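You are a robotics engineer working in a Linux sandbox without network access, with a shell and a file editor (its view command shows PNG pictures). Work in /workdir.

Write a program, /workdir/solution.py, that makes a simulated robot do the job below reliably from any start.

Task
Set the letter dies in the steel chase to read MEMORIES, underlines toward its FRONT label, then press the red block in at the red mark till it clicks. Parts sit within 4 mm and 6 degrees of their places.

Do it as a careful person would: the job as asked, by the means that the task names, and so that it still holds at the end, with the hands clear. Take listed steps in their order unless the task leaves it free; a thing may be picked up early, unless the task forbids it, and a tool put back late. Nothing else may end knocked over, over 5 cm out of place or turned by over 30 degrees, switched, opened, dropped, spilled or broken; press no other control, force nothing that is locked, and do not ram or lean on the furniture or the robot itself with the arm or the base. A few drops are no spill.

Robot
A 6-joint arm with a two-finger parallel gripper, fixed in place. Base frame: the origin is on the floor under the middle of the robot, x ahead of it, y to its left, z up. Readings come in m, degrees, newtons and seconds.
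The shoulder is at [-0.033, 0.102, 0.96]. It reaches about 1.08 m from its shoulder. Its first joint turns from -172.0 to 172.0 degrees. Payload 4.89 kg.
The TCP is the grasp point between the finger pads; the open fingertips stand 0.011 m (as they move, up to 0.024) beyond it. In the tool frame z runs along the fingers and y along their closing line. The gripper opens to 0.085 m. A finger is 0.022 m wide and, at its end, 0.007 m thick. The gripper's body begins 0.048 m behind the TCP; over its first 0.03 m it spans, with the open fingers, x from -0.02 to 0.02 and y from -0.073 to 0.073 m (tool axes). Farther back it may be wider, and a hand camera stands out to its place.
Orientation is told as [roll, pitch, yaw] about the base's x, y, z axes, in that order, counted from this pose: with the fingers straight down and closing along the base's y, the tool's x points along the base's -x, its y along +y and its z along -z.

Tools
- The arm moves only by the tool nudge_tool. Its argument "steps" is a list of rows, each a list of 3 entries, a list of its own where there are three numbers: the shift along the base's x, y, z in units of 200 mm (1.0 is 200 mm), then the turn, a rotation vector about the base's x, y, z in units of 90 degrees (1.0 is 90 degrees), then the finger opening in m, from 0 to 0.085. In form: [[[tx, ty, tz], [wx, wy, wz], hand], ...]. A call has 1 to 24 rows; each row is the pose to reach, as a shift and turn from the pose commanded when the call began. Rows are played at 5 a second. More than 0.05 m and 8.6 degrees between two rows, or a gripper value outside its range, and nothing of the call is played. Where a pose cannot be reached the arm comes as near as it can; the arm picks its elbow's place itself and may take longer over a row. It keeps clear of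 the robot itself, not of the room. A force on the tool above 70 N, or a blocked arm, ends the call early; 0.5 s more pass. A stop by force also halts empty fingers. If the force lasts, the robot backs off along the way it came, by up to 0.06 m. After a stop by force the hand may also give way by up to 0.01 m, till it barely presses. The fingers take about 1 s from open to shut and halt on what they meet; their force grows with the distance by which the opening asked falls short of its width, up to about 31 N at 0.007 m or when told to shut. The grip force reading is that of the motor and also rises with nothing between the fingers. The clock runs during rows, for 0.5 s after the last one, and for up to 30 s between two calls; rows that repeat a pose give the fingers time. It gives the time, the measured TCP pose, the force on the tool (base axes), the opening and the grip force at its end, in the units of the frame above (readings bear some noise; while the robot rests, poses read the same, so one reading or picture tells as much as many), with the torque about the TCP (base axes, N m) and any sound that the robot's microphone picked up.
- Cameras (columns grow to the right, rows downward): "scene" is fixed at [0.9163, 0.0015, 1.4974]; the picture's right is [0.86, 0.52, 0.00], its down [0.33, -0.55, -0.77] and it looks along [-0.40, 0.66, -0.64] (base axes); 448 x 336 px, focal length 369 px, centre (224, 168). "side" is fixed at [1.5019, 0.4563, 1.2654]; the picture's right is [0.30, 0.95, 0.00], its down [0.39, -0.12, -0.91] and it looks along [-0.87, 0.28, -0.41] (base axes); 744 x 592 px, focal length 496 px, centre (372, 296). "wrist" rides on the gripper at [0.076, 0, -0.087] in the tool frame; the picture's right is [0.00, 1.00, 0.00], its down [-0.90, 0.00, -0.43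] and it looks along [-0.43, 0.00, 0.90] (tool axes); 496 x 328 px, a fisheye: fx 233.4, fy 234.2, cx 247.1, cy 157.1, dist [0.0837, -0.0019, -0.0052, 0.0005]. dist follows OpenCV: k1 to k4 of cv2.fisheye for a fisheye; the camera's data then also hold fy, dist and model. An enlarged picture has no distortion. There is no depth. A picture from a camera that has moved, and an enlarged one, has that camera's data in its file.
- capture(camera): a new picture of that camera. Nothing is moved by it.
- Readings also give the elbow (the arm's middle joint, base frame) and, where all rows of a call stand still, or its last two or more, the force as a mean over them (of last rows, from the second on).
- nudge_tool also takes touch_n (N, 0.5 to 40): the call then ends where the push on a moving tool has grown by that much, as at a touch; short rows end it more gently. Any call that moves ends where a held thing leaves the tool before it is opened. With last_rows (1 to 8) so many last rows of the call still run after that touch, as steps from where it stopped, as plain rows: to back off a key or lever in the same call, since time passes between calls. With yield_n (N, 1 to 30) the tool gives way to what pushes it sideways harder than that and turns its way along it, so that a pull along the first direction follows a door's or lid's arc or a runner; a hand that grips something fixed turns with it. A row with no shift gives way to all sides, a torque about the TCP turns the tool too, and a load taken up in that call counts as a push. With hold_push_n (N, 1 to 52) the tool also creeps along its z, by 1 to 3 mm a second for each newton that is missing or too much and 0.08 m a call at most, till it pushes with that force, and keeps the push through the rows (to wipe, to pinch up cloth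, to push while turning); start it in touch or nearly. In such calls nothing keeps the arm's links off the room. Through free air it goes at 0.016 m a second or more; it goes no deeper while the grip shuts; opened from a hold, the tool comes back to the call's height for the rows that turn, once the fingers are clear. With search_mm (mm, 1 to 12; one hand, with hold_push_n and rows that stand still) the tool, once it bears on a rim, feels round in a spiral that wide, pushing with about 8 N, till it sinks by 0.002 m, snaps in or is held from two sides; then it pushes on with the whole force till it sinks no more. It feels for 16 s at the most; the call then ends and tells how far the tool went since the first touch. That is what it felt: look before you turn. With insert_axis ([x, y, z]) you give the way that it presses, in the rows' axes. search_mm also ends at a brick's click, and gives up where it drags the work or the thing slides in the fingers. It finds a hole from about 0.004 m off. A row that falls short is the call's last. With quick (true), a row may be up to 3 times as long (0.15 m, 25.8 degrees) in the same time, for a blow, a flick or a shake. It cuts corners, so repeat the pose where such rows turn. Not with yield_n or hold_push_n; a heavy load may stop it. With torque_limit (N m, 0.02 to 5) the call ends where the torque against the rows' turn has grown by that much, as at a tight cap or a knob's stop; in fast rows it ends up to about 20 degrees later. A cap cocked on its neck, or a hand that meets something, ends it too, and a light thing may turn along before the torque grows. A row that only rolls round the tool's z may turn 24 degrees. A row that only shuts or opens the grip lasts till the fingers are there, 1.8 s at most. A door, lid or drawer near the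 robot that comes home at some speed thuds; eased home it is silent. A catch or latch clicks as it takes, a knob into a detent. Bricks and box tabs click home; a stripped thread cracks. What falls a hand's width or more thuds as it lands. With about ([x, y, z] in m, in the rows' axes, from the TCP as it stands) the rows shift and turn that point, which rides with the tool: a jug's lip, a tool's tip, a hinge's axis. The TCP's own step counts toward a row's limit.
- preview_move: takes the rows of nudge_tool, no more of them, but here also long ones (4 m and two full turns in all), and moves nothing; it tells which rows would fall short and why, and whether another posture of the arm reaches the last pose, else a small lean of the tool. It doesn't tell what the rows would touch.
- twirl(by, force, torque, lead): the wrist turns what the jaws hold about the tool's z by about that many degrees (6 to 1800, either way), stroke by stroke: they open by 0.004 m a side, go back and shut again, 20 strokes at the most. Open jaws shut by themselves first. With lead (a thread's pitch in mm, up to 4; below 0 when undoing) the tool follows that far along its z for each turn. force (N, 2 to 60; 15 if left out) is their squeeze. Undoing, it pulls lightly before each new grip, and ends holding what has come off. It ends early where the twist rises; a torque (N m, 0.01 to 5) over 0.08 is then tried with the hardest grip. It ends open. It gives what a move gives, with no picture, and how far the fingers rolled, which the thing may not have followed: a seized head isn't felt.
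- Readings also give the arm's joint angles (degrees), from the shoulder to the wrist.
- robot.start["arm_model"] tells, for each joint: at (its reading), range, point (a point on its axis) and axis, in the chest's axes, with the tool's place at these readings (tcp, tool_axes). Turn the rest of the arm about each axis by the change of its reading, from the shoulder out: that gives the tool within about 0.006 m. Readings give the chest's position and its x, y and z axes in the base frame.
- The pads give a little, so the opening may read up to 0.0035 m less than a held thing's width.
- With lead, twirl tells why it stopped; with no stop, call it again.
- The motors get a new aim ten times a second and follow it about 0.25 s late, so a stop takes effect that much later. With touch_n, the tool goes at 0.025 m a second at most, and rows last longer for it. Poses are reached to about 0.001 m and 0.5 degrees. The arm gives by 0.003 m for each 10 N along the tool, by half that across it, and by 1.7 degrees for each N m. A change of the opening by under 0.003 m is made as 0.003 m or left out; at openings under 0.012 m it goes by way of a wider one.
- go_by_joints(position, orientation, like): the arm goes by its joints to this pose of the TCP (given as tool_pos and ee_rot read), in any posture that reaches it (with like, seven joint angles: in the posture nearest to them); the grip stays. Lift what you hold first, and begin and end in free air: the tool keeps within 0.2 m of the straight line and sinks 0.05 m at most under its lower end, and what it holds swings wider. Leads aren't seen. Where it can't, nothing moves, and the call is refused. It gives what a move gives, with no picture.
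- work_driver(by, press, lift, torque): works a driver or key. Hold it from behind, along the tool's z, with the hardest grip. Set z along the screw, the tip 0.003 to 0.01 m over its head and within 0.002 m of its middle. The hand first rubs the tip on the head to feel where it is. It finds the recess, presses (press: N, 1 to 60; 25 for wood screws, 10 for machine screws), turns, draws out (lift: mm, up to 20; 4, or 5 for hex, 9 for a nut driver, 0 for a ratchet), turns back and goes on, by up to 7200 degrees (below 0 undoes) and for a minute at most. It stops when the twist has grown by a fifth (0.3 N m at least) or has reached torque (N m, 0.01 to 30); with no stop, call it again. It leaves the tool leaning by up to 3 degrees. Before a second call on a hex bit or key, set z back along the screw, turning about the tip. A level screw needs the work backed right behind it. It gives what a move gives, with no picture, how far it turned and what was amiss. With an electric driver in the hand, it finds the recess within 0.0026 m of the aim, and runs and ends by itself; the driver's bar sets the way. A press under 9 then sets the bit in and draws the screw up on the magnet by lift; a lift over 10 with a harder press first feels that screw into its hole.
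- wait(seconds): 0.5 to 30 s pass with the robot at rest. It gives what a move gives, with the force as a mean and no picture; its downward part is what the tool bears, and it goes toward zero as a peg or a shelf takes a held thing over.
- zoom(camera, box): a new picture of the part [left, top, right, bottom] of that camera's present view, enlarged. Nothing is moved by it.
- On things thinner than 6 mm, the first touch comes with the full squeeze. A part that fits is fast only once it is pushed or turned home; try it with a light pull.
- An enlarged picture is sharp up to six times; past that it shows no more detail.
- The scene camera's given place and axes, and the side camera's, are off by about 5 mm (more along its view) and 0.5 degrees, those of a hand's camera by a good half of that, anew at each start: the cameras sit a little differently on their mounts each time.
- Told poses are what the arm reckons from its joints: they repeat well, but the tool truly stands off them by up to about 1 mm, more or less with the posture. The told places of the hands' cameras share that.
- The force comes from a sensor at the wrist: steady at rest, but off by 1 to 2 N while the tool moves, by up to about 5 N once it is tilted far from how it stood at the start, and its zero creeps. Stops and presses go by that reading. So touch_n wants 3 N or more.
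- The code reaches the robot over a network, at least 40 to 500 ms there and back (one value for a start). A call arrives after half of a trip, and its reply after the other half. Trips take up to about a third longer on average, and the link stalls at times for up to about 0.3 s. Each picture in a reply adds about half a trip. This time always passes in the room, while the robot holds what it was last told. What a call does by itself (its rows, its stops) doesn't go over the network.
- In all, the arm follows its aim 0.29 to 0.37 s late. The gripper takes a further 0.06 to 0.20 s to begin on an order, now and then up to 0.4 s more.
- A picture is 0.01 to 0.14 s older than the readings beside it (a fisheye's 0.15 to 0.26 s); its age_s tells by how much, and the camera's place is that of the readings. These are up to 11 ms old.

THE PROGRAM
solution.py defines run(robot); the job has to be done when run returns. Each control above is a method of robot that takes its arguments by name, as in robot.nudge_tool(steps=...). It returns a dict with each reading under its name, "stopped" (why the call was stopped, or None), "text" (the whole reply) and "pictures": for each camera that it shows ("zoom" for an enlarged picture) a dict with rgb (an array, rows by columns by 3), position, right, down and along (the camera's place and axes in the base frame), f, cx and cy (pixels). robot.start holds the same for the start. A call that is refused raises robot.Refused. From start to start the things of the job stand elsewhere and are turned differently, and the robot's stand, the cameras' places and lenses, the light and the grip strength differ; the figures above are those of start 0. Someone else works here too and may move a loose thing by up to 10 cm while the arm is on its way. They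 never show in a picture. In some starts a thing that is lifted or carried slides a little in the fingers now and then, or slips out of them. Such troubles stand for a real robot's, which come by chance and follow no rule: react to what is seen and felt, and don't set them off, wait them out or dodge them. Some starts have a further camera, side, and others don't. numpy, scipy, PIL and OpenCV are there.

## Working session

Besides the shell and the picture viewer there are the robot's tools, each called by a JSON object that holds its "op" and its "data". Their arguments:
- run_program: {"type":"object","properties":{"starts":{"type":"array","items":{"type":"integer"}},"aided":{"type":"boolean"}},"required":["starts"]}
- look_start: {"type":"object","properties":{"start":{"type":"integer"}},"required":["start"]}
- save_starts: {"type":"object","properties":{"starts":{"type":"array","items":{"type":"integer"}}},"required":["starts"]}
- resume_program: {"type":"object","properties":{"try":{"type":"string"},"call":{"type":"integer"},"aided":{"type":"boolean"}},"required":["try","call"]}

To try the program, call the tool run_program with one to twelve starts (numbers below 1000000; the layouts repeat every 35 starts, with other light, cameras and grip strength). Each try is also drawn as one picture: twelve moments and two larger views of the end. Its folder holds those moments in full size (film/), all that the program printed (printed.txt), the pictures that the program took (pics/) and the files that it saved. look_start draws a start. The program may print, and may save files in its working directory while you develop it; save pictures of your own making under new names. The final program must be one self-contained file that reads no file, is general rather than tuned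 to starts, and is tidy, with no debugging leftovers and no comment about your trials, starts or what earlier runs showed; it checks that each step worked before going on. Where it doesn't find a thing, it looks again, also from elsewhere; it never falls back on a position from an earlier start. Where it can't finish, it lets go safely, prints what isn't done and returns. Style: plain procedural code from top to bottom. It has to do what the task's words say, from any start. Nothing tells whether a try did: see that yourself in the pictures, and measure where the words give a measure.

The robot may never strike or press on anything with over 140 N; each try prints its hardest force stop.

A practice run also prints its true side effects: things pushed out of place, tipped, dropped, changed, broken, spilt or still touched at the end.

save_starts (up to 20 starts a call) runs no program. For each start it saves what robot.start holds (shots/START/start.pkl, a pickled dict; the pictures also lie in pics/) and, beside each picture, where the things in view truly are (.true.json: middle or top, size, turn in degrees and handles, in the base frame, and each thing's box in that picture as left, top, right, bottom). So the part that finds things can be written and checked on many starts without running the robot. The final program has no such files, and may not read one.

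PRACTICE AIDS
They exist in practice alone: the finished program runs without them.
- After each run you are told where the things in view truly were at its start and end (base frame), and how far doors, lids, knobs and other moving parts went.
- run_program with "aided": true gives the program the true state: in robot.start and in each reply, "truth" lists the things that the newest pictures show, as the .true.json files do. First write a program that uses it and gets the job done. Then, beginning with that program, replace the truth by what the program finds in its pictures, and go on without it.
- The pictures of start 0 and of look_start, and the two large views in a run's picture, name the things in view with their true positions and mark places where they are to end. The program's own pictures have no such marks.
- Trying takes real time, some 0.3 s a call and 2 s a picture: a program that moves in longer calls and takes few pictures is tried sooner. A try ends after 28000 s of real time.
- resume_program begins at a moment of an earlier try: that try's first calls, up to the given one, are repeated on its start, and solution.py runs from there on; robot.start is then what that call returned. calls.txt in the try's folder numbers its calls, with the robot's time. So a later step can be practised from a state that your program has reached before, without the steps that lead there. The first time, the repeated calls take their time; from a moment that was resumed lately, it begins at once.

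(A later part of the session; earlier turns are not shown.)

{"op": "run_program", "data": {"starts": [2461,2499,2533,2574,2615,2636], "aided": false}}

```text
start 2461: the program ran to its end; ended at 1137 s after 529 calls; force stops 0; side effects: none; picture: runs/029_start2461/film.png
truly, at the start (base frame, m): steel chase middle [0.795, 0.627, 0.769], turned -64.0 degrees; letter die middle [0.721, 0.481, 0.773], turned -7.0 degrees; letter die middle [0.717, 0.564, 0.773], turned -97.0 degrees; letter die middle [0.569, 0.647, 0.773], turned -114.0 degrees; letter die middle [0.681, 0.595, 0.773], turned 48.0 degrees; letter die middle [0.661, 0.552, 0.773], turned -76.0 degrees; letter die middle [0.799, 0.408, 0.773], turned -112.0 degrees; letter die middle [0.775, 0.495, 0.773], turned 143.0 degrees; letter die middle [0.633, 0.651, 0.773], turned -21.0 degrees; locking block middle [0.838, 0.439, 0.768], turned -132.0 degrees
truly, at the end (base frame, m): steel chase middle [0.792, 0.626, 0.769], turned -64.0 degrees; letter die middle [0.763, 0.684, 0.781], turned -64.0 degrees; letter die middle [0.77, 0.67, 0.781], turned -64.0 degrees; letter die middle [0.777, 0.655, 0.781], turned -64.0 degrees; letter die middle [0.785, 0.641, 0.781], turned -64.0 degrees; letter die middle [0.792, 0.627, 0.781], turned -64.0 degrees; letter die middle [0.799, 0.612, 0.781], turned -64.0 degrees; letter die middle [0.805, 0.598, 0.781], turned -64.0 degrees; letter die middle [0.812, 0.583, 0.781], turned -64.0 degrees; locking block middle [0.82, 0.567, 0.781], turned 116.0 degrees; card tag middle [1.03, 0.814, 0.761], turned -48.0 degrees; card tag middle [0.981, 0.872, 0.761], turned -42.0 degrees; card tag middle [1.085, 0.763, 0.761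], turned -43.0 degrees; window frame middle [0.623, 0.942, 0.761], turned -49.0 degrees; tulle piece middle [0.907, 0.962, 0.763], its own corners [[0.836, 0.969, 0.76], [0.917, 0.897, 0.76], [0.976, 0.954, 0.76], [0.895, 1.025, 0.76]], 100% lying open; window backing middle [0.701, 1.017, 0.761], turned -44.0 degrees
truly, parts that move: album cover turns from 0 (shut) to 255 (open) degrees: 24.8 at the start, 24.8 to 24.8 on the way, 24.8 at the end; striped album page turns from 0 (shut) to 255 (open) degrees: 9.3 at the start, 9.3 to 9.3 on the way, 9.3 at the end; flowered album page turns from 0 (shut) to 255 (open) degrees: 9.6 at the start, 9.6 to 9.6 on the way, 9.6 at the end; dotted album page turns from 0 (shut) to 255 (open) degrees: 2.8 at the start, 2.8 to 2.8 on the way, 2.8 at the end
93    TEXT 93 stopped in row 6: the held thing left the tool; the commanded pose is now the measured one
93 Looking again, as a part has slipped out of the fingers.
150    TEXT 150 stopped in row 7: the held thing left the tool; the commanded pose is now the measured one
150 Looking again, as a part has slipped out of the fingers.
353    TEXT 353 heard: snap
529 Done: the chase reads MEMORIES and the red block has clicked in.

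start 2499: the program ran to its end; ended at 628 s after 287 calls; force stops 0; side effects: none; picture: runs/029_start2499/film.png
truly, at the start (base frame, m): steel chase middle [0.786, 0.649, 0.769], turned -48.0 degrees; letter die middle [0.771, 0.44, 0.773], turned -47.0 degrees; letter die middle [0.743, 0.584, 0.773], turned -103.0 degrees; letter die middle [0.658, 0.606, 0.773], turned -46.0 degrees; letter die middle [0.692, 0.652, 0.773], turned 79.0 degrees; letter die middle [0.561, 0.612, 0.773], turned 115.0 degrees; letter die middle [0.651, 0.48, 0.773], turned -135.0 degrees; letter die middle [0.628, 0.541, 0.773], turned 56.0 degrees; letter die middle [0.579, 0.663, 0.773], turned 4.0 degrees; locking block middle [0.726, 0.487, 0.768], turned 71.0 degrees
truly, at the end (base frame, m): steel chase middle [0.788, 0.65, 0.769], turned -49.0 degrees; letter die middle [0.766, 0.675, 0.781], turned -49.0 degrees; letter die middle [0.756, 0.687, 0.781], turned -49.0 degrees; letter die middle [0.745, 0.699, 0.781], turned -49.0 degrees; letter die middle [0.777, 0.663, 0.781], turned -49.0 degrees; letter die middle [0.788, 0.651, 0.781], turned -49.0 degrees; letter die middle [0.798, 0.639, 0.781], turned -49.0 degrees; letter die middle [0.809, 0.626, 0.781], turned -49.0 degrees; letter die middle [0.819, 0.614, 0.781], turned -49.0 degrees; locking block middle [0.831, 0.601, 0.781], turned 131.0 degrees; card tag middle [1.016, 0.808, 0.761], turned -52.0 degrees; card tag middle [0.971, 0.87, 0.761], turned -46.0 degrees; card tag middle [1.067, 0.753, 0.761], turned -47.0 degrees; tulle piece middle [0.904, 0.965, 0.763], its own corners [[0.834, 0.977, 0.76], [0.909, 0.9, 0.76], [0.972, 0.952, 0.76], [0.898, 1.03, 0.76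]], 100% lying open; window frame middle [0.62, 0.967, 0.761], turned -53.0 degrees; window backing middle [0.703, 1.036, 0.761], turned -48.0 degrees
truly, parts that move: album cover turns from 0 (shut) to 255 (open) degrees: 24.8 at the start, 24.8 to 24.8 on the way, 24.8 at the end
262    TEXT 262 heard: snap
287 Done: the chase reads MEMORIES and the red block has clicked in.

start 2533: the program ran to its end; ended at 3032 s after 1297 calls; force stops 0; side effects: none; picture: runs/029_start2533/film.png
truly, at the start (base frame, m): steel chase middle [0.764, 0.566, 0.769], turned -27.0 degrees; letter die middle [0.715, 0.425, 0.773], turned 79.0 degrees; letter die middle [0.681, 0.682, 0.773], turned 9.0 degrees; letter die middle [0.519, 0.623, 0.773], turned -4.0 degrees; letter die middle [0.75, 0.458, 0.773], turned 53.0 degrees; letter die middle [0.587, 0.626, 0.773], turned 160.0 degrees; letter die middle [0.748, 0.371, 0.773], turned -119.0 degrees; letter die middle [0.56, 0.542, 0.773], turned 162.0 degrees; letter die middle [0.573, 0.676, 0.773], turned -13.0 degrees; locking block middle [0.832, 0.404, 0.768], turned -61.0 degrees
truly, at the end (base frame, m): steel chase middle [0.763, 0.563, 0.769], turned -27.0 degrees; letter die middle [0.705, 0.592, 0.781], turned -27.0 degrees; letter die middle [0.719, 0.585, 0.781], turned -27.0 degrees; letter die middle [0.734, 0.578, 0.781], turned -27.0 degrees; letter die middle [0.748, 0.571, 0.781], turned -27.0 degrees; letter die middle [0.762, 0.563, 0.781], turned -27.0 degrees; letter die middle [0.777, 0.556, 0.781], turned -27.0 degrees; letter die middle [0.791, 0.549, 0.781], turned -27.0 degrees; letter die middle [0.805, 0.541, 0.781], turned -27.0 degrees;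 locking block middle [0.821, 0.534, 0.781], turned 154.0 degrees; card tag middle [0.971, 0.801, 0.761], turned -45.0 degrees; card tag middle [1.029, 0.752, 0.761], turned -40.0 degrees; card tag middle [0.919, 0.856, 0.761], turned -39.0 degrees; tulle piece middle [0.841, 0.943, 0.763], its own corners [[0.77, 0.946, 0.76], [0.854, 0.879, 0.76], [0.91, 0.938, 0.76], [0.826, 1.006, 0.76]], 100% lying open; large tulle bow middle [1.151, 0.474, 0.956], its own corners [[1.187, 0.429, 0.947], [1.141, 0.482, 0.978], [1.128, 0.491, 0.924], [1.117, 0.515, 0.932]], 33% lying open; window frame middle [0.558, 0.91, 0.761], turned -46.0 degrees
truly, parts that move: album cover turns from 0 (shut) to 255 (open) degrees: 24.8 at the start, 24.8 to 24.8 on the way, 24.8 at the end; flowered album page turns from 0 (shut) to 255 (open) degrees: 9.6 at the start, 9.6 to 9.6 on the way, 9.6 at the end; dotted album page turns from 0 (shut) to 255 (open) degrees: 2.8 at the start, 2.8 to 2.8 on the way, 2.8 at the end
212    TEXT 212 heard: snap
1297 Done: the chase reads MEMORIES and the red block has clicked in.

start 2574: the program ran to its end; ended at 3224 s after 1485 calls; force stops 0; side effects: none; picture: runs/029_start2574/film.png
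truly, at the start (base frame, m): steel chase middle [0.803, 0.524, 0.769], turned -43.0 degrees; letter die middle [0.679, 0.378, 0.773], turned -71.0 degrees; letter die middle [0.767, 0.456, 0.773], turned -41.0 degrees; letter die middle [0.611, 0.617, 0.773], turned 36.0 degrees; letter die middle [0.641, 0.485, 0.773], turned 10.0 degrees; letter die middle [0.631, 0.54, 0.773], turned -96.0 degrees; letter die middle [0.713, 0.423, 0.773], turned -148.0 degrees; letter die middle [0.691, 0.517, 0.773], turned 135.0 degrees; letter die middle [0.661, 0.586, 0.773], turned -52.0 degrees; locking block middle [0.886, 0.346, 0.768], turned 18.0 degrees
truly, at the end (base frame, m): steel chase middle [0.801, 0.521, 0.769], turned -43.0 degrees; letter die middle [0.754, 0.565, 0.781], turned -43.0 degrees; letter die middle [0.766, 0.555, 0.781], turned -43.0 degrees; letter die middle [0.777, 0.544, 0.781], turned -43.0 degrees; letter die middle [0.789, 0.533, 0.781], turned -43.0 degrees; letter die middle [0.801, 0.522, 0.781], turned -43.0 degrees; letter die middle [0.812, 0.511, 0.781], turned -43.0 degrees; letter die middle [0.824, 0.5, 0.781], turned -43.0 degrees; letter die middle [0.836, 0.489, 0.781], turned -43.0 degrees; locking block middle [0.849, 0.477, 0.781], turned 137.0 degrees; card tag middle [1.025, 0.703, 0.761], turned -52.0 degrees; card tag middle [0.98, 0.764, 0.761], turned -46.0 degrees; card tag middle [1.076, 0.648, 0.761], turned -47.0 degrees; tulle piece middle [0.913, 0.86, 0.763], its own corners [[0.842, 0.871, 0.76], [0.918, 0.794, 0.76], [0.981, 0.847, 0.76], [0.906, 0.924, 0.76]], 100% lying open; window frame middle [0.628, 0.86, 0.761], turned -53.0 degrees; large tulle bow middle [1.165, 0.358, 0.956], its own corners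 [[1.195, 0.308, 0.947], [1.156, 0.366, 0.978], [1.144, 0.377, 0.924], [1.136, 0.402, 0.932]], 33% lying open
truly, parts that move: album cover turns from 0 (shut) to 255 (open) degrees: 24.8 at the start, 24.8 to 24.8 on the way, 24.8 at the end; striped album page turns from 0 (shut) to 255 (open) degrees: 9.3 at the start, 9.3 to 9.3 on the way, 9.3 at the end; flowered album page turns from 0 (shut) to 255 (open) degrees: 9.6 at the start, 9.6 to 9.6 on the way, 9.6 at the end; dotted album page turns from 0 (shut) to 255 (open) degrees: 2.8 at the start, 2.8 to 2.8 on the way, 2.8 at the end
119    TEXT 119 stopped in row 5: the held thing left the tool; the commanded pose is now the measured one
119 Looking again, as a part has slipped out of the fingers.
253    TEXT 253 heard: snap
1485 Done: the chase reads MEMORIES and the red block has clicked in.

start 2615: the program ran to its end; ended at 862 s after 436 calls; force stops 0; side effects: none; picture: runs/029_start2615/film.png
truly, at the start (base frame, m): steel chase middle [0.753, 0.594, 0.769], turned -42.0 degrees; letter die middle [0.715, 0.486, 0.773], turned -30.0 degrees; letter die middle [0.637, 0.567, 0.773], turned -24.0 degrees; letter die middle [0.532, 0.53, 0.773], turned -37.0 degrees; letter die middle [0.701, 0.54, 0.773], turned 61.0 degrees; letter die middle [0.57, 0.646, 0.773], turned -25.0 degrees; letter die middle [0.677, 0.431, 0.773], turned -111.0 degrees; letter die middle [0.6, 0.607, 0.773], turned 83.0 degrees; letter die middle [0.62, 0.67, 0.773], turned -21.0 degrees; locking block middle [0.842, 0.459, 0.773], turned -80.0 degrees
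truly, at the end (base frame, m): steel chase middle [0.75, 0.592, 0.769], turned -41.0 degrees; letter die middle [0.701, 0.634, 0.781], turned -41.0 degrees; letter die middle [0.713, 0.624, 0.781], turned -41.0 degrees; letter die middle [0.726, 0.614, 0.781], turned -41.0 degrees; letter die middle [0.738, 0.603, 0.781], turned -41.0 degrees; letter die middle [0.75, 0.593, 0.781], turned -41.0 degrees; letter die middle [0.762, 0.582, 0.781], turned -41.0 degrees; letter die middle [0.774, 0.572, 0.781], turned -41.0 degrees; letter die middle [0.786, 0.561, 0.781], turned -41.0 degrees; locking block middle [0.799, 0.549, 0.781], turned 139.0 degrees; card tag middle [0.976, 0.762, 0.761], turned -53.0 degrees; card tag middle [0.932, 0.824, 0.761], turned -47.0 degrees; card tag middle [1.026, 0.706, 0.761], turned -48.0 degrees; tulle piece middle [0.865, 0.92, 0.763], its own corners [[0.795, 0.933, 0.76], [0.869, 0.855, 0.76], [0.933, 0.906, 0.76], [0.859, 0.984, 0.76]], 100% lying open; window frame middle [0.581, 0.924, 0.761], turned -54.0 degrees; large tulle bow middle [1.111, 0.415, 0.956], its own corners [[1.141, 0.365, 0.947], [1.102, 0.424, 0.978], [1.09, 0.435, 0.924], [1.082, 0.46, 0.932]], 33% lying open
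truly, parts that move: large tulle bow knot turns from 0 (shut) to 188 (open) degrees: 0 at the start, 0 to 0 on the way, 0 at the end; album cover turns from 0 (shut) to 255 (open) degrees: 24.8 at the start, 24.8 to 24.8 on the way, 24.8 at the end; striped album page turns from 0 (shut) to 255 (open) degrees: 9.3 at the start, 9.3 to 9.3 on the way, 9.3 at the end; flowered album page turns from 0 (shut) to 255 (open) degrees: 9.6 at the start, 9.6 to 9.6 on the way, 9.6 at the end; dotted album page turns from 0 (shut) to 255 (open) degrees: 2.8 at the start, 2.8 to 2.8 on the way, 2.8 at the end
69    TEXT 69 stopped in row 5: the held thing left the tool; the commanded pose is now the measured one
69 Looking again, as a part has slipped out of the fingers.
92    TEXT 92 stopped in row 20: the held thing left the tool; the commanded pose is now the measured one
92 Looking again, as a part has slipped out of the fingers.
129 Looking again, as the fingers missed the M.
220    TEXT 220 stopped in row 8: the held thing left the tool; the commanded pose is now the measured one
220 Looking again, as a part has slipped out of the fingers.
351    TEXT 351 heard: snap
436 Done: the chase reads MEMORIES and the red block has clicked in.

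start 2636: the program ran to its end; ended at 1712 s after 782 calls; force stops 0; side effects: none; picture: runs/029_start2636/film.png
truly, at the start (base frame, m): steel chase middle [0.795, 0.627, 0.769], turned -64.0 degrees; letter die middle [0.721, 0.481, 0.773], turned -7.0 degrees; letter die middle [0.717, 0.564, 0.773], turned -97.0 degrees; letter die middle [0.569, 0.647, 0.773], turned -114.0 degrees; letter die middle [0.681, 0.595, 0.773], turned 48.0 degrees; letter die middle [0.661, 0.552, 0.773], turned -76.0 degrees; letter die middle [0.799, 0.408, 0.773], turned -112.0 degrees; letter die middle [0.775, 0.495, 0.773], turned 143.0 degrees; letter die middle [0.633, 0.651, 0.773], turned -21.0 degrees; locking block middle [0.838, 0.439, 0.768], turned -132.0 degrees
truly, at the end (base frame, m): steel chase middle [0.792, 0.626, 0.769], turned -64.0 degrees; letter die middle [0.764, 0.685, 0.781], turned -64.0 degrees; letter die middle [0.771, 0.67, 0.781], turned -64.0 degrees; letter die middle [0.778, 0.656, 0.781], turned -64.0 degrees; letter die middle [0.785, 0.642, 0.781], turned -64.0 degrees; letter die middle [0.792, 0.627, 0.781], turned -64.0 degrees; letter die middle [0.799, 0.613, 0.781], turned -64.0 degrees; letter die middle [0.806, 0.598, 0.781], turned -64.0 degrees; letter die middle [0.813, 0.584, 0.781], turned -64.0 degrees; locking block middle [0.821, 0.568, 0.781], turned 116.0 degrees; card tag middle [1.03, 0.814, 0.761], turned -48.0 degrees; card tag middle [0.981, 0.872, 0.761], turned -42.0 degrees; card tag middle [1.085, 0.763, 0.761], turned -43.0 degrees; window frame middle [0.623, 0.942, 0.761], turned -49.0 degrees; tulle piece middle [0.907, 0.962, 0.763], its own corners [[0.836, 0.968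, 0.76], [0.917, 0.897, 0.76], [0.976, 0.954, 0.76], [0.895, 1.025, 0.76]], 100% lying open; window backing middle [0.701, 1.017, 0.761], turned -44.0 degrees
truly, parts that move: album cover turns from 0 (shut) to 255 (open) degrees: 24.8 at the start, 24.8 to 24.8 on the way, 24.8 at the end; striped album page turns from 0 (shut) to 255 (open) degrees: 9.3 at the start, 9.3 to 9.3 on the way, 9.3 at the end; flowered album page turns from 0 (shut) to 255 (open) degrees: 9.6 at the start, 9.6 to 9.6 on the way, 9.6 at the end; dotted album page turns from 0 (shut) to 255 (open) degrees: 2.8 at the start, 2.8 to 2.8 on the way, 2.8 at the end
139    TEXT 139 stopped in row 8: the held thing left the tool; the commanded pose is now the measured one
139 Looking again, as a part has slipped out of the fingers.
329    TEXT 329 heard: snap
782 Done: the chase reads MEMORIES and the red block has clicked in.
```

```bash
cd /workdir; for d in runs/029_*; do echo $d; grep -E "fit_mount|feel_chase" $d/log.txt | head -2 | sed 's/.*\[\([0-9.]*, [0-9.]*, 7[0-9.]*\)\].*/\1/' | awk '{printf "z %s ",$3}'; echo; grep -E "touch_n': 35|slide_chase" $d/log.txt | awk '{print} /slide_chase/{n++} n==2{exit}' | sed "s/ cpu.*//; s/play {'touch_n': 35}//; s/\[0.0, 0.0, /[/g; s/^\[[0-9]* [0-9.]*s\]//" ; done
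```

```text
runs/029_start2461
z 761.8 z 760.7 
  stop=False tool [-0.1, -3.8, 31.2] [-0.0, -13.8, 90.2] F [-1.9, 14.6, 7.4]
 slide_chase goal [749.4, 605.6, 760.7] [-64.2] now [755.6, 608.3, 760.7] [-63.9]
  stop=False tool [-1.1, -5.1, 23.4] [0.1, -3.2, 89.5] F [-0.8, -15.2, 3.5]
 slide_chase goal [794.4, 627.4, 760.7] [-64.2] now [789.9, 625.8, 760.7] [-64.2]
runs/029_start2499
z 763.2 z 760.1 
  stop=False tool [0.5, -7.2, 32.3] [-0.3, -14.5, 89.7] F [-0.2, 17.5, 7.7]
  stop=False tool [0.1, -32.0, 24.7] [0.2, -8.3, 90.1] F [-1.0, 18.2, 7.4]
 slide_chase goal [729.6, 599.9, 760.1] [-48.1] now [730.7, 601.7, 760.1] [-47.9]
  stop=False tool [0.6, 4.7, 23.4] [0.2, -3.6, 89.6] F [-0.0, -16.4, 4.9]
  stop=False tool [0.8, 31.2, 22.5] [-0.2, -6.6, 89.3] F [-0.7, -9.0, 5.3]
 slide_chase goal [785.5, 650.0, 760.1] [-48.1] now [787.3, 651.1, 760.1] [-48.5]
runs/029_start2533
z 761.5 z 760.8 
  stop=False tool [-0.7, 11.4, 26.3] [0.1, -1.3, 89.9] F [0.6, 12.4, 0.9]
 slide_chase goal [748.0, 534.7, 760.8] [-26.9] now [748.8, 539.2, 760.8] [-26.9]
  stop=False tool [2.5, -16.8, 24.2] [0.0, 0.4, 89.6] F [-0.1, -13.8, 3.8]
 slide_chase goal [763.8, 565.9, 760.8] [-26.9] now [761.0, 560.7, 760.8] [-27.0]
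runs/029_start2574
z 761.2 z 760.8 
  stop=False tool [-0.0, 22.1, 27.1] [-0.1, -5.9, 90.2] F [-0.2, 14.2, 3.3]
 slide_chase goal [786.0, 505.5, 760.8] [-42.8] now [790.2, 509.8, 760.8] [-42.7]
  stop=False tool [-0.1, -27.4, 24.1] [0.1, 0.5, 89.8] F [0.8, -15.3, 1.7]
 slide_chase goal [803.0, 523.9, 760.8] [-42.8] now [800.3, 520.1, 760.8] [-42.9]
runs/029_start2615
z 758.5 z 760.9 
  stop=False tool [-0.0, 21.2, 27.1] [-0.1, -6.9, 90.2] F [1.2, 13.8, 3.2]
 slide_chase goal [736.6, 575.8, 760.9] [-41.7] now [740.0, 580.3, 760.9] [-41.7]
  stop=False tool [0.9, -26.5, 23.7] [-0.3, 0.4, 90.7] F [1.3, -13.3, 5.0]
 slide_chase goal [753.2, 594.4, 760.9] [-41.7] now [750.6, 592.6, 760.9] [-41.3]
runs/029_start2636
z 760.0 z 760.4 
  stop=False tool [1.2, -3.4, 30.7] [0.0, -14.1, 89.8] F [0.1, 17.2, 5.2]
 slide_chase goal [749.8, 605.7, 760.4] [-64.1] now [756.1, 608.8, 760.4] [-64.2]
  stop=False tool [-1.0, -5.1, 24.0] [0.0, -3.3, 90.0] F [0.4, -18.2, 5.1]
 slide_chase goal [794.8, 627.5, 760.4] [-64.1] now [789.4, 625.8, 760.4] [-64.0]
```

```bash
cd /workdir && ls && cat build.sh && cat ed.py && wc -l src/*.py
```

```text
__pycache__
backup_010.py
backup_018.py
body.py
build.sh
calsets.pkl
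dev.py
e1.py
e2.py
e3.py
e4.py
e5.py
ed.py
ends020.jpg
final_020.py
final_025.py
fits.pkl
h_drop.py
h_slip.py
j49.pkl
job2006.pkl
lg.sh
lib0.py
m.jpg
m.png
m2.jpg
m2.png
meas.py
meas2.py
meas3.py
meas_lib.py
mont.py
new1.py
noclick020.jpg
off.py
pics
pics.py
probe_body.py
probe_lib.py
probe_press.py
runs
shots
show.py
solids.pkl
solution.py
src
src_010
src_017
src_020
src_025
start0
t1.py
t10.py
t11.py
t12.py
t13.py
t14.py
t15.py
t16.py
t17.py
t2.py
t20.py
t21.py
t22.py
t23.py
t3.py
t4.py
t5.py
t6.py
t7.py
t7b.py
t8.py
t9.py
tab.py
x0.npy
#!/bin/bash
# build.sh [final|extra files]
cd /workdir
if [ "$1" = final ]; then cat src/[1-5]_*.py > solution.py; else cat src/[1-5]_*.py src/9_debug.py "$@" > solution.py; fi
python3 -m py_compile solution.py
import re,glob
def setdef(name,new):
    for f in sorted(glob.glob('/workdir/src/[1-5]_*.py')):
        s=open(f).read()
        m=re.search(r'^def '+name+r'\(.*?(?=^def |^# ---|\Z)',s,re.S|re.M)
        if m:
            open(f,'w').write(s[:m.start()]+(new.strip('\n')+'\n\n\n' if new else '')+s[m.end():]); return
    raise KeyError(name)
def sub(a,b):
    n=0
    for f in sorted(glob.glob('/workdir/src/[1-59]_*.py')):
        s=open(f).read(); n+=s.count(a); open(f,'w').write(s.replace(a,b))
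    assert n>=1,a
    if n>1: print('multiple',n,a)
  197 src/1_model.py
  357 src/2_vision.py
  153 src/3_arm.py
  369 src/4_look.py
  472 src/5_job.py
   73 src/9_debug.py
 1621 total
```

```bash
cd /workdir && cat src/5_job.py
```

```text
# ---------------------------------------------------------------- choosing grips

def strain(job, tool):
    """How awkward a pose of the tool is; infinite where it can't or shouldn't be taken."""
    arm, lean = job["arm"], angle(tool[:3, 2], -Z)
    if lean > 62 or tool[2, 0] < -0.53 or not reaches(arm, tool, REACH_MARGIN + 2):
        return np.inf
    forearm, _ = wrist(arm, tool[:3, 3], tool[:3, 2])
    if abs(twist_of(arm, tool)) > arm["twist"] or forearm[2] < job["chase"][2, 3] + 85:
        return np.inf
    # The camera and the wrist stay over the clear ground in front of the chase if they can.
    outliers = apply(inv(bench(job)) @ tool, [job["eye"][:3, 3], -arm["hand"] * Z])
    astray = np.maximum(np.abs(outliers[:, 0]) - 190, 0) + np.maximum(outliers[:, 1] - [90, 0], 0)
    return lean + 0.4 * astray.sum() + 0.03 * abs(twist_of(arm, tool))


def centred_grips(job, part):
    """Poses of the tool in a part's frame with their costs: on its faces, or else on its edges."""
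    grips = []
    for closing, pitch in itertools.product((Y, -Y, X, -X, Z, -Z), range(0, 360, 5)):
        approach = apply(frame(turn=pitch * closing), np.roll(closing, 1))
        grip = frame(-FINGERTIP * approach)
        grip[:3, :3] = np.column_stack([np.cross(closing, approach), closing, approach])
        grips.append((10 * (closing[1] == 0), grip))
    middle = part["pose"][:3, 3]
    for yaw, lean in itertools.product(range(0, 360, 10), (0, 6, 12, 15, 18, 21, 30, 40, 52)):
        tool = turned(tool_by_yaw(middle + FINGERTIP * Z, yaw), middle, lean * bench(job)[:3, 0])
        grip = inv(part["pose"]) @ tool
        skew, slant, _ = np.sort(np.abs(grip[:3, 1]))
        grips.append((EDGE_GRIP_COST + 400 * skew + 100 * slant, grip))
    failed = [inv(part["pose"]) @ tool for tool in job["failed_grips"]
              if norm(apply(tool, FINGERTIP * Z) - middle) < 18]
    return [(cost + 1.2 * strain(job, part["pose"] @ grip)
             + 200 * sum(abs(grip[:3, 1] @ other[:3, 1]) > 0.98 for other in failed), grip)
            for cost, grip in grips]


def bite(grip):
    """The share that the pads cover of what they close on; the worse side counts most."""
    points = (np.indices((11, 11, 11)).reshape(3, -1).T / 5 - 1) * PART_HALF
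    x, y, z = apply(inv(grip), points).T
    covered = (np.abs(x) < 11.2) & (z < FINGERTIP - 1.5)
    shares = [covered[side * y > (side * y).max() - 1].mean() for side in (1, -1)]
    return 0.8 * min(shares) + 0.2 * max(shares)


def free_grips(boxes, pose, centred, offsets):
    """The shifts of a centred grip that leave the hand room to take a part at this pose."""
    width = 2 * PART_HALF @ np.abs(centred[:3, 1])
    for back, offset in itertools.product((0.5, 2.5, 4.5, 6.5, 8.5, -2.5), offsets):
        grip = frame(offset) @ centred @ frame(-back * Z)
        share = bite(grip)
        if share > 0.05 and clearance(boxes, pose @ grip, width) > 1:
            cost = 0.5 * abs(back) + 0.2 * norm(offset)
            cost += np.interp(share, (0.1, 0.15, 0.3), (EDGE_GRIP_COST, 25, 0))
            for extra, margin, penalty in ((12, HAND_MARGIN, 0), (6, HAND_MARGIN, 3), (5, 1, 100)):
                if clearance(boxes, pose @ grip, width + extra) > margin:
                    yield dict(cost=cost + penalty, grip=grip, width=width, opening=width + extra)
                    break


def may_end(job, boxes, goal, plan):
    """Whether the hand has room at a goal, and in the slot to slide the part up to the row."""
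    tool = goal @ plan["grip"]
    if over_chase(job, goal[:3, 3]) and plan["width"] > 19:
        neighbour = placed(frame(-2 * PART_HALF[0] * job["chase"][:3, 0]) @ goal, PART_BOX[None])
        if clearance(neighbour, tool, plan["width"] - 4) < 1.2:
            return False
    return clearance(boxes, tool, plan["width"]) > HAND_MARGIN and reaches(job["arm"], tool)


def choose_grip(job, part, goals, limit=np.inf):
    """The easiest way, if any costs less than the limit, to bring a part to one of the goals."""
    boxes, best = obstacles(job, part), None
    for taking, centred in sorted(centred_grips(job, part), key=lambda option: option[0]):
        if taking >= limit:
            break
        ends = [(taking + cost + strain(job, goal @ centred), goal) for cost, goal in goals]
        ends = sorted((end for end in ends if end[0] < limit), key=lambda end: end[0])
        offsets = np.outer((0, 4.5, -4.5, 8, -8), centred[:3, 0])
        for plan in free_grips(boxes, part["pose"], centred, offsets) if ends else []:
            for cost, goal in ends:
                if cost + plan["cost"] < limit and may_end(job, boxes, goal, plan):
                    limit, best = cost + plan["cost"], dict(plan, goal=goal)
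    return best


def packed(index):
    """Where a die stands along the slot when the row is pushed together."""
    return -SLOT_END + PART_HALF[0] * (2 * index + 1)


def slot_goals(job, kind):
    """Poses in which the next part may go into the slot, with no more lean than its play."""
    row = dies_in_row(job)
    first = row[-1]["seat"] + 2 * PART_HALF[0] if row else packed(0)
    last = SLOT_END - PART_HALF[0]
    if kind == BLOCK:
        places = grid([(last - first) / 2], [0, 180], range(6))
    else:
        places = grid(np.minimum((2.2, 6, 13, 16), last - first - 1), [0], [0, 1.5])
    goals = []
    for gap, yaw, lean in places:
        pose = job["chase"] @ frame([first + gap, 0, FLOOR_Z + PART_HALF[2] + lean / 3], yaw * Z)
        mouth = apply(job["chase"], [first + gap, 0, RIM_Z])
        goals.append((2 * gap + 12 * lean, turned(pose, mouth, lean * bench(job)[:3, 0])))
    return goals


def way_to_draw(job):
    """How far the filled chase has to come toward the robot for the block to go in upright."""
    place = apply(job["chase"], [MARK_MIDDLE[0], 0, RIM_Z + PART_HALF[2] + FINGERTIP])
    for way in range(0, 150, 5):
        if reaches(job["arm"], tool_by_yaw(place - way * bench(job)[:3, 1], 0), REACH_MARGIN + 2):
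            break
    return way if way > 20 and len(dies_in_row(job)) == len(WORD) else 0


def table_goals(job, part):
    """Poses on free table for a part: upright if it can be, or else a step toward that."""
    spots = apply(bench(job), grid(range(-120, 121, 20), range(-200, -79, 20), [0]))
    spots -= way_to_draw(job) * bench(job)[:3, 1]
    others = [other["pose"][:3, 3] for other in job["parts"] if other is not part]

    def merit(spot):
        room = min([norm((spot - other)[:2]) for other in others] + [75])
        inside = cv2.pointPolygonTest(job["ground"], spot[:2].tolist(), True)
        stretch = max(norm((spot - job["arm"]["base"])[:2]) - job["arm"]["span"], 0)
        return room + 3 * min(inside, 15) - 0.4 * stretch - 0.1 * norm(spot - job["chase"][:3, 3])

    spot, head_up = max(spots, key=merit), part["pose"][2, 2]
    if head_up > 0.7:
        rests = [(0, 0 * X)]
    elif head_up > -0.7:
        rests = [(0, 0 * X), (190, 90 * X), (190, -90 * X), (190, 90 * Y), (190, -90 * Y)]
    else:
        rests = [(0, 90 * X), (0, -90 * X), (0, 90 * Y), (0, -90 * Y), (190, 180 * X)]
    goals = []
    for (cost, roll), yaw in itertools.product(rests, range(0, 360, 15)):
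        pose = frame(turn=yaw * Z) @ frame(turn=roll)
        pose[:3, 3] = spot + Z * (PART_HALF @ np.abs(pose[2, :3]))
        # The next grip is easiest with the head, or else the underline, toward the robot.
        facing = pose[:3, 2] @ bench(job)[:3, 1]
        facing -= abs(pose[2, 2]) * pose[:3, 1] @ job["chase"][:3, 1]
        goals.append((cost + 15 * facing, pose))
    unturned = part["pose"].copy()
    unturned[:3, 3] = spot + Z * (PART_HALF @ np.abs(unturned[2, :3]))
    return goals + [(300, unturned)]


# ---------------------------------------------------------------- handling

def pick(job, part, plan):
    tool = part["pose"] @ plan["grip"]
    up = unit(Z - tool[2, 1] * tool[:3, 1])
    above = frame(28 * up) @ tool
    job["opening"] = plan["opening"]
    travel(job, within_reach(job["arm"], above, apply(above, FINGERTIP * Z)), rest=2)
    touched = move(job, frame(16 * up) @ tool, tool, pace=5, touch=5)
    if touched and (job["tool"] - tool)[2, 3] > 2:
        job["failed_grips"].append(tool)
        raise RuntimeError(f"the fingers met something beside the {part['kind']}")
    set_fingers(job, 0)
    on_faces = np.abs(plan["grip"][:3, 1]).max() > 0.9999
    if job["width"] < 14 or on_faces and abs(job["width"] - plan["width"]) > 2:
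        job["failed_grips"].append(tool)
        set_fingers(job, plan["opening"])
        raise RuntimeError(f"the fingers missed the {part['kind']}")
    pose = inv(job["tool"]) @ part["pose"]
    pose[:3, :3], pose[1, 3] = plan["grip"][:3, :3].T, 0
    job["held"], job["clicks"] = dict(kind=part["kind"], pose=pose), 0
    forget(job, part)


def carrying(job, pose):
    """The pose of the tool that gives the held part a pose."""
    return pose @ inv(job["held"]["pose"])


def hover(job, goal, height):
    pose = frame(height * Z) @ goal
    return within_reach(job["arm"], carrying(job, pose), pose[:3, 3], bench(job)[:3, 0])


def release(job):
    part, job["held"] = in_hand(job), None
    set_fingers(job, job["width"] + 5)
    move(job, job["tool"] @ frame(-14 * Z), pace=7)
    move(job, raised(job, job["tool"]))
    enter(job, part)


def set_down(job, goal):
    """Stands the held part on the table."""
    travel(job, hover(job, goal, 30))
    planned = job["held"]["pose"]
    measure_held(job)
    tool = carrying(job, goal)
    if clearance(obstacles(job), tool, job["width"]) < 1 or tool[2, 2] > -0.35:
        job["held"]["pose"] = planned
    move(job, hover(job, goal, 12), hover(job, goal, -8), pace=2.5, touch=5)
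    release(job)


def insert(job, goal):
    """Lowers the held part into the slot by sight and touch, and slides a die up to the row."""
    kind = job["held"]["kind"]
    travel(job, hover(job, goal, 42))
    for aside in (0, 0, 0.6, -0.6, 1.2, -1.2):
        view = measure_held(job)
        in_chase = inv(job["chase"]) @ goal
        if not track_chase(job, view):
            raise RuntimeError("the chase is no longer where it was")
        goal = job["chase"] @ in_chase
        tool = carrying(job, goal @ frame(aside * Y))
        if clearance(obstacles(job), tool, job["width"]) < 0.5 or not reaches(job["arm"], tool, 1):
            raise RuntimeError(f"the {kind} has shifted too far in the fingers")
        up = goal[:3, 2]
        if not move(job, hover(job, goal, 31), frame(13 * up) @ tool, pace=5, touch=5):
            move(job, frame(11.5 * up) @ tool, frame(-7 * up) @ tool, pace=2, touch=9)
        foot = apply(inv(job["chase"]) @ in_hand(job)["pose"], -PART_HALF * Z)
        if foot[2] > RIM_Z + 10:
            raise RuntimeError(f"the {kind} met something above the slot")
        if foot[2] < RIM_Z - 3.5:
            if kind != BLOCK and job["width"] > 19:
                start = frame(0.5 * Z) @ job["tool"]
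                way = foot[0] - packed(len(dies_in_row(job))) + 3
                move(job, start, frame(-way * job["chase"][:3, 0]) @ start, pace=1.2, touch=5)
            release(job)
            return
        move(job, frame(13 * up) @ job["tool"], hover(job, goal, 42), pace=10, rest=1)
    raise RuntimeError(f"the {kind} doesn't go into the slot")


def fingertips_at(job, x, y, z):
    """The tool with its shut fingertips over the slot, their narrow sides facing along it.

    The hand leans toward the robot, so y and z place the fingertips' lowest edge.
    """
    along, away = bench(job)[:3, :2].T
    edge = apply(job["chase"], [x, 0, z]) + y * away
    tool = tool_by_yaw(edge + 7.5 * away + FINGERTIP * Z, heading(along))
    return within_reach(job["arm"], turned(tool, edge, 4 * along), edge, along)


def close_up(job, row):
    """Pushes the last die of the row along the slot, as low as can be so that it doesn't tip."""
    behind = PART_HALF[0] + 11
    start, end = row[-1]["seat"] + behind + 3, packed(len(row) - 1) + behind - 3
    height = RIM_Z - 1.5 if start + 13 < SLOT_END else RIM_Z + 1
    job["opening"] = 0
    travel(job, fingertips_at(job, start, -6, 48), rest=3)
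    tool = fingertips_at(job, start, -6, height)
    if move(job, tool, pace=5, touch=5) and (job["tool"] - tool)[2, 3] > 2:
        raise RuntimeError("the fingers met something behind the row")
    move(job, fingertips_at(job, end, -6, height), pace=1.5, touch=8)
    # The arm has given under the push, so the fingers go well back before they rise.
    move(job, frame(9 * job["chase"][:3, 0]) @ job["tool"], pace=3, rest=1)
    move(job, raised(job, job["tool"]), pace=12)


def fingers_on_wall(job, middle, outward):
    """The tool with its open fingers against a long wall of a chase that has this middle."""
    away = outward * np.sign(outward @ bench(job)[:3, 1])
    edge = middle + CHASE_HALF[1] * outward + RIM_Z * Z
    tool = tool_by_yaw(edge + 12 * outward + 5 * Z, heading(away))
    return within_reach(job["arm"], tool, edge, np.cross(away, Z))


def slide_chase(job, goal):
    """Slides the chase toward the robot or away from it; two fingers keep it from turning."""
    outward = goal[:3, 1] * np.sign((job["chase"] - goal)[:3, 3] @ goal[:3, 1])
    start = fingers_on_wall(job, job["chase"][:3, 3] + 8 * outward, outward)
    job["opening"] = 60
    travel(job, start @ frame(-38 * Z), rest=2)
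    if move(job, start, pace=5, touch=5) and (job["tool"] - start)[2, 3] > 3:
        raise RuntimeError("the fingers met something beside the chase")
    blocked = move(job, fingers_on_wall(job, goal[:3, 3], outward), pace=3, touch=35)
    move(job, frame(10 * outward) @ job["tool"], pace=3, rest=1)
    move(job, job["tool"] @ frame(-38 * Z), pace=12)
    if not blocked:
        relocate_chase(job, goal)
    refind_chase(job, view_chase(job, 0, 0))
    if blocked:
        raise RuntimeError("the chase doesn't slide")
    check_row(job)


def press_block(job):
    """Presses on the block with the shut fingers, ever harder, until it clicks."""
    x, y, top = MARK_MIDDLE[0] + 5, -2, FLOOR_Z + 2 * PART_HALF[2]
    job["opening"] = 0
    travel(job, fingertips_at(job, x, y, top + 18), rest=3)
    touched = move(job, fingertips_at(job, x, y, top - 6), pace=2, touch=6)
    contact = apply(job["tool"], FINGERTIP * Z)
    for force in (15, 28, 40, 52):
        wedged = force > 15 and (job["tool"] - fingertips_at(job, x, y, top))[2, 3] > 4.5
        if touched and not wedged and not job["clicks"]:
            # The arm gives sideways under the push, which would cock the block in the slot.
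            drift = (apply(job["tool"], FINGERTIP * Z) - contact) * [1, 1, 0]
            play(job, [frame(-drift) @ job["tool"]] * 10, hold_push_n=force, insert_axis=[0, 0, -1])
    move(job, frame(40 * Z) @ job["tool"], pace=8)
    if not job["clicks"]:
        raise RuntimeError("the red block didn't click")


# ---------------------------------------------------------------- the job

def next_part(job, row, wanted):
    """What lies on the chase goes first, then the wanted part, then any fallen die."""
    loose = [part for part in job["parts"] if not any(part is die for die in row)]
    loose.sort(key=lambda part: (doubt(job, part), norm((part["pose"] - job["chase"])[:3, 3])))
    choice = ([part for part in loose if over_chase(job, part["pose"][:3, 3], 5)]
              or [part for part in loose if part["kind"] == wanted]
              or [part for part in loose if part["kind"] == UNREAD and wanted != BLOCK])
    if not choice:
        raise RuntimeError(f"no {wanted} is in sight")
    return choice[0]


def at_mark(job, block):
    local = inv(job["chase"]) @ block["pose"]
    foot = apply(local, -PART_HALF * Z)
    return (norm(foot[:2] - [MARK_MIDDLE[0], 0]) < 4 and foot[2] < RIM_Z - 4
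            and angle(local[:3, 2], Z) < 12 and abs(local[0, 0]) > 0.98)


def plan_for_slot(job, part):
    """Only a part that stands upright and is gripped by its faces goes into the slot."""
    upright = angle(part["pose"][:3, 2], Z) < 20
    return upright and choose_grip(job, part, slot_goals(job, part["kind"]), EDGE_GRIP_COST)


def plan_for_table(job, part):
    """The part, or else a die that is in the fingers' way to it, and how to put that aside."""
    for other in sorted(job["parts"], key=lambda other: apart(other, part)):
        if other is part or other["kind"] in FACES and apart(other, part) < 45:
            plan = choose_grip(job, other, table_goals(job, other))
            if plan:
                return other, plan
    raise RuntimeError(f"there is no way to grip the {part['kind']}")


def put_aside(job, part):
    part, plan = plan_for_table(job, part)
    pick(job, part, plan)
    set_down(job, plan["goal"])
    check_row(job)


def draw_chase_near(job, part):
    """Draws the chase toward the robot, once the last loose part is out of its way."""
    way = way_to_draw(job)
    x, y, _ = apply(inv(bench(job)), part["pose"][:3, 3])
    if abs(x) < CHASE_HALF[0] + 25 and -way - 72 < y < 100:
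        put_aside(job, part)
        return
    if job["drawn_from"] is None:
        job["drawn_from"] = job["chase"]
    slide_chase(job, frame(-way * bench(job)[:3, 1]) @ job["chase"])


def advance(job):
    """Does the next step of the job."""
    row = dies_in_row(job)
    wanted = WORD[len(row)] if len(row) < len(WORD) else BLOCK
    part = next_part(job, row, wanted)
    slack = row[-1]["seat"] - packed(len(row) - 1) if row else 0
    allowed = 2 if job["closed"] == len(row) else 1
    if slack > allowed and not over_chase(job, part["pose"][:3, 3], 5):
        close_up(job, row)
        job["closed"] = len(row)
        check_row(job)
        return
    plan = part["kind"] == wanted != BLOCK and plan_for_slot(job, part)
    sight = -(part["pose"] @ plan["grip"])[:3, 0] if plan else bench(job)[:3, 1]
    part = inspect(job, part, heading(sight))
    if part["kind"] in FACES and part["kind"] != wanted:
        return
    if not (part["kind"] == wanted == BLOCK and at_mark(job, part)):
        if way_to_draw(job):
            draw_chase_near(job, part)
            return
        plan = part["kind"] == wanted and plan_for_slot(job, part)
        if not plan:
            put_aside(job, part)
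            return
        pick(job, part, plan)
        insert(job, plan["goal"])
    if wanted == BLOCK:
        press_block(job)
    check_row(job)


def locked(job):
    return (job["clicks"] and len(dies_in_row(job)) == len(WORD)
            and any(part["kind"] == BLOCK for part in on_chase(job)))


def out_of_place(job):
    """Whether the chase was drawn near and isn't back yet."""
    return (job["drawn_from"] is not None
            and abs(apply(inv(job["drawn_from"]), job["chase"][:3, 3])[1]) > 3)


def stand_clear(job):
    """Puts down whatever is held and lifts the hand."""
    move(job, raised(job, job["tool"]), pace=15)
    if job["held"]:
        check_row(job)
        _, goal = min(table_goals(job, in_hand(job)),
                      key=lambda goal: goal[0] + strain(job, carrying(job, goal[1])))
        set_down(job, goal)


def let_go(job):
    """Lowers what is still held until it touches, and leaves it there."""
    drop = (in_hand(job)["pose"] - job["chase"])[2, 3]
    try:
        move(job, frame(-drop * Z) @ job["tool"], pace=2.5, touch=5)
        release(job)
    except (RuntimeError, job["robot"].Refused) as trouble:
        print(f"Opening the fingers here, as {trouble}.")
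        job["held"] = None
        set_fingers(job, min(job["width"] + 10, WIDE))


def run(robot):
    job = dict(robot=robot, arm=measure_arm(robot.start), mount=frame(), opening=WIDE, held=None,
               chase=None, drawn_from=None, parts=[], misses=[], failed_grips=[],
               clicks=0, closed=0)
    note(job, robot.start)
    job["home"] = job["tool"][:3, 3]
    job["lens"] = make_view(robot.start["pictures"]["wrist"], frame())
    job["eye"] = inv(job["tool"]) @ job["lens"]["told"]
    try:
        find_chase(job)
        survey(job)
    except (RuntimeError, robot.Refused) as trouble:
        print(f"Not done: no die is set, as {trouble}.")
        return
    # Between the parts and the chase there is sure to be table on which to put things down.
    places = [part["pose"][:3, 3] for part in job["parts"]]
    places += list(apply(job["chase"], grid((-1, 1), (-1, 1), [0]) * CHASE_HALF))
    job["ground"] = cv2.convexHull(np.float32(places)[:, :2].copy())

    troubles, upset = 0, False
    for _ in range(MOST_STEPS):
        try:
            if upset:
                stand_clear(job)
                if troubles >= MOST_TROUBLES:
                    break
                survey(job)
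            upset = False
            if not locked(job):
                advance(job)
            elif out_of_place(job):
                slide_chase(job, job["drawn_from"])
            else:
                print(f"Done: the chase reads {WORD} and the red block has clicked in.")
                return
        except (RuntimeError, robot.Refused) as trouble:
            print(f"Looking again, as {trouble}.")
            troubles, upset = troubles + 1, True
    if job["held"]:
        let_go(job)
    print(f"Not done: {len(dies_in_row(job))} of {len(WORD)} dies are set.")
    if not locked(job):
        print("The red block isn't pressed in.")
    if out_of_place(job):
        print("The chase isn't back in its place.")
```

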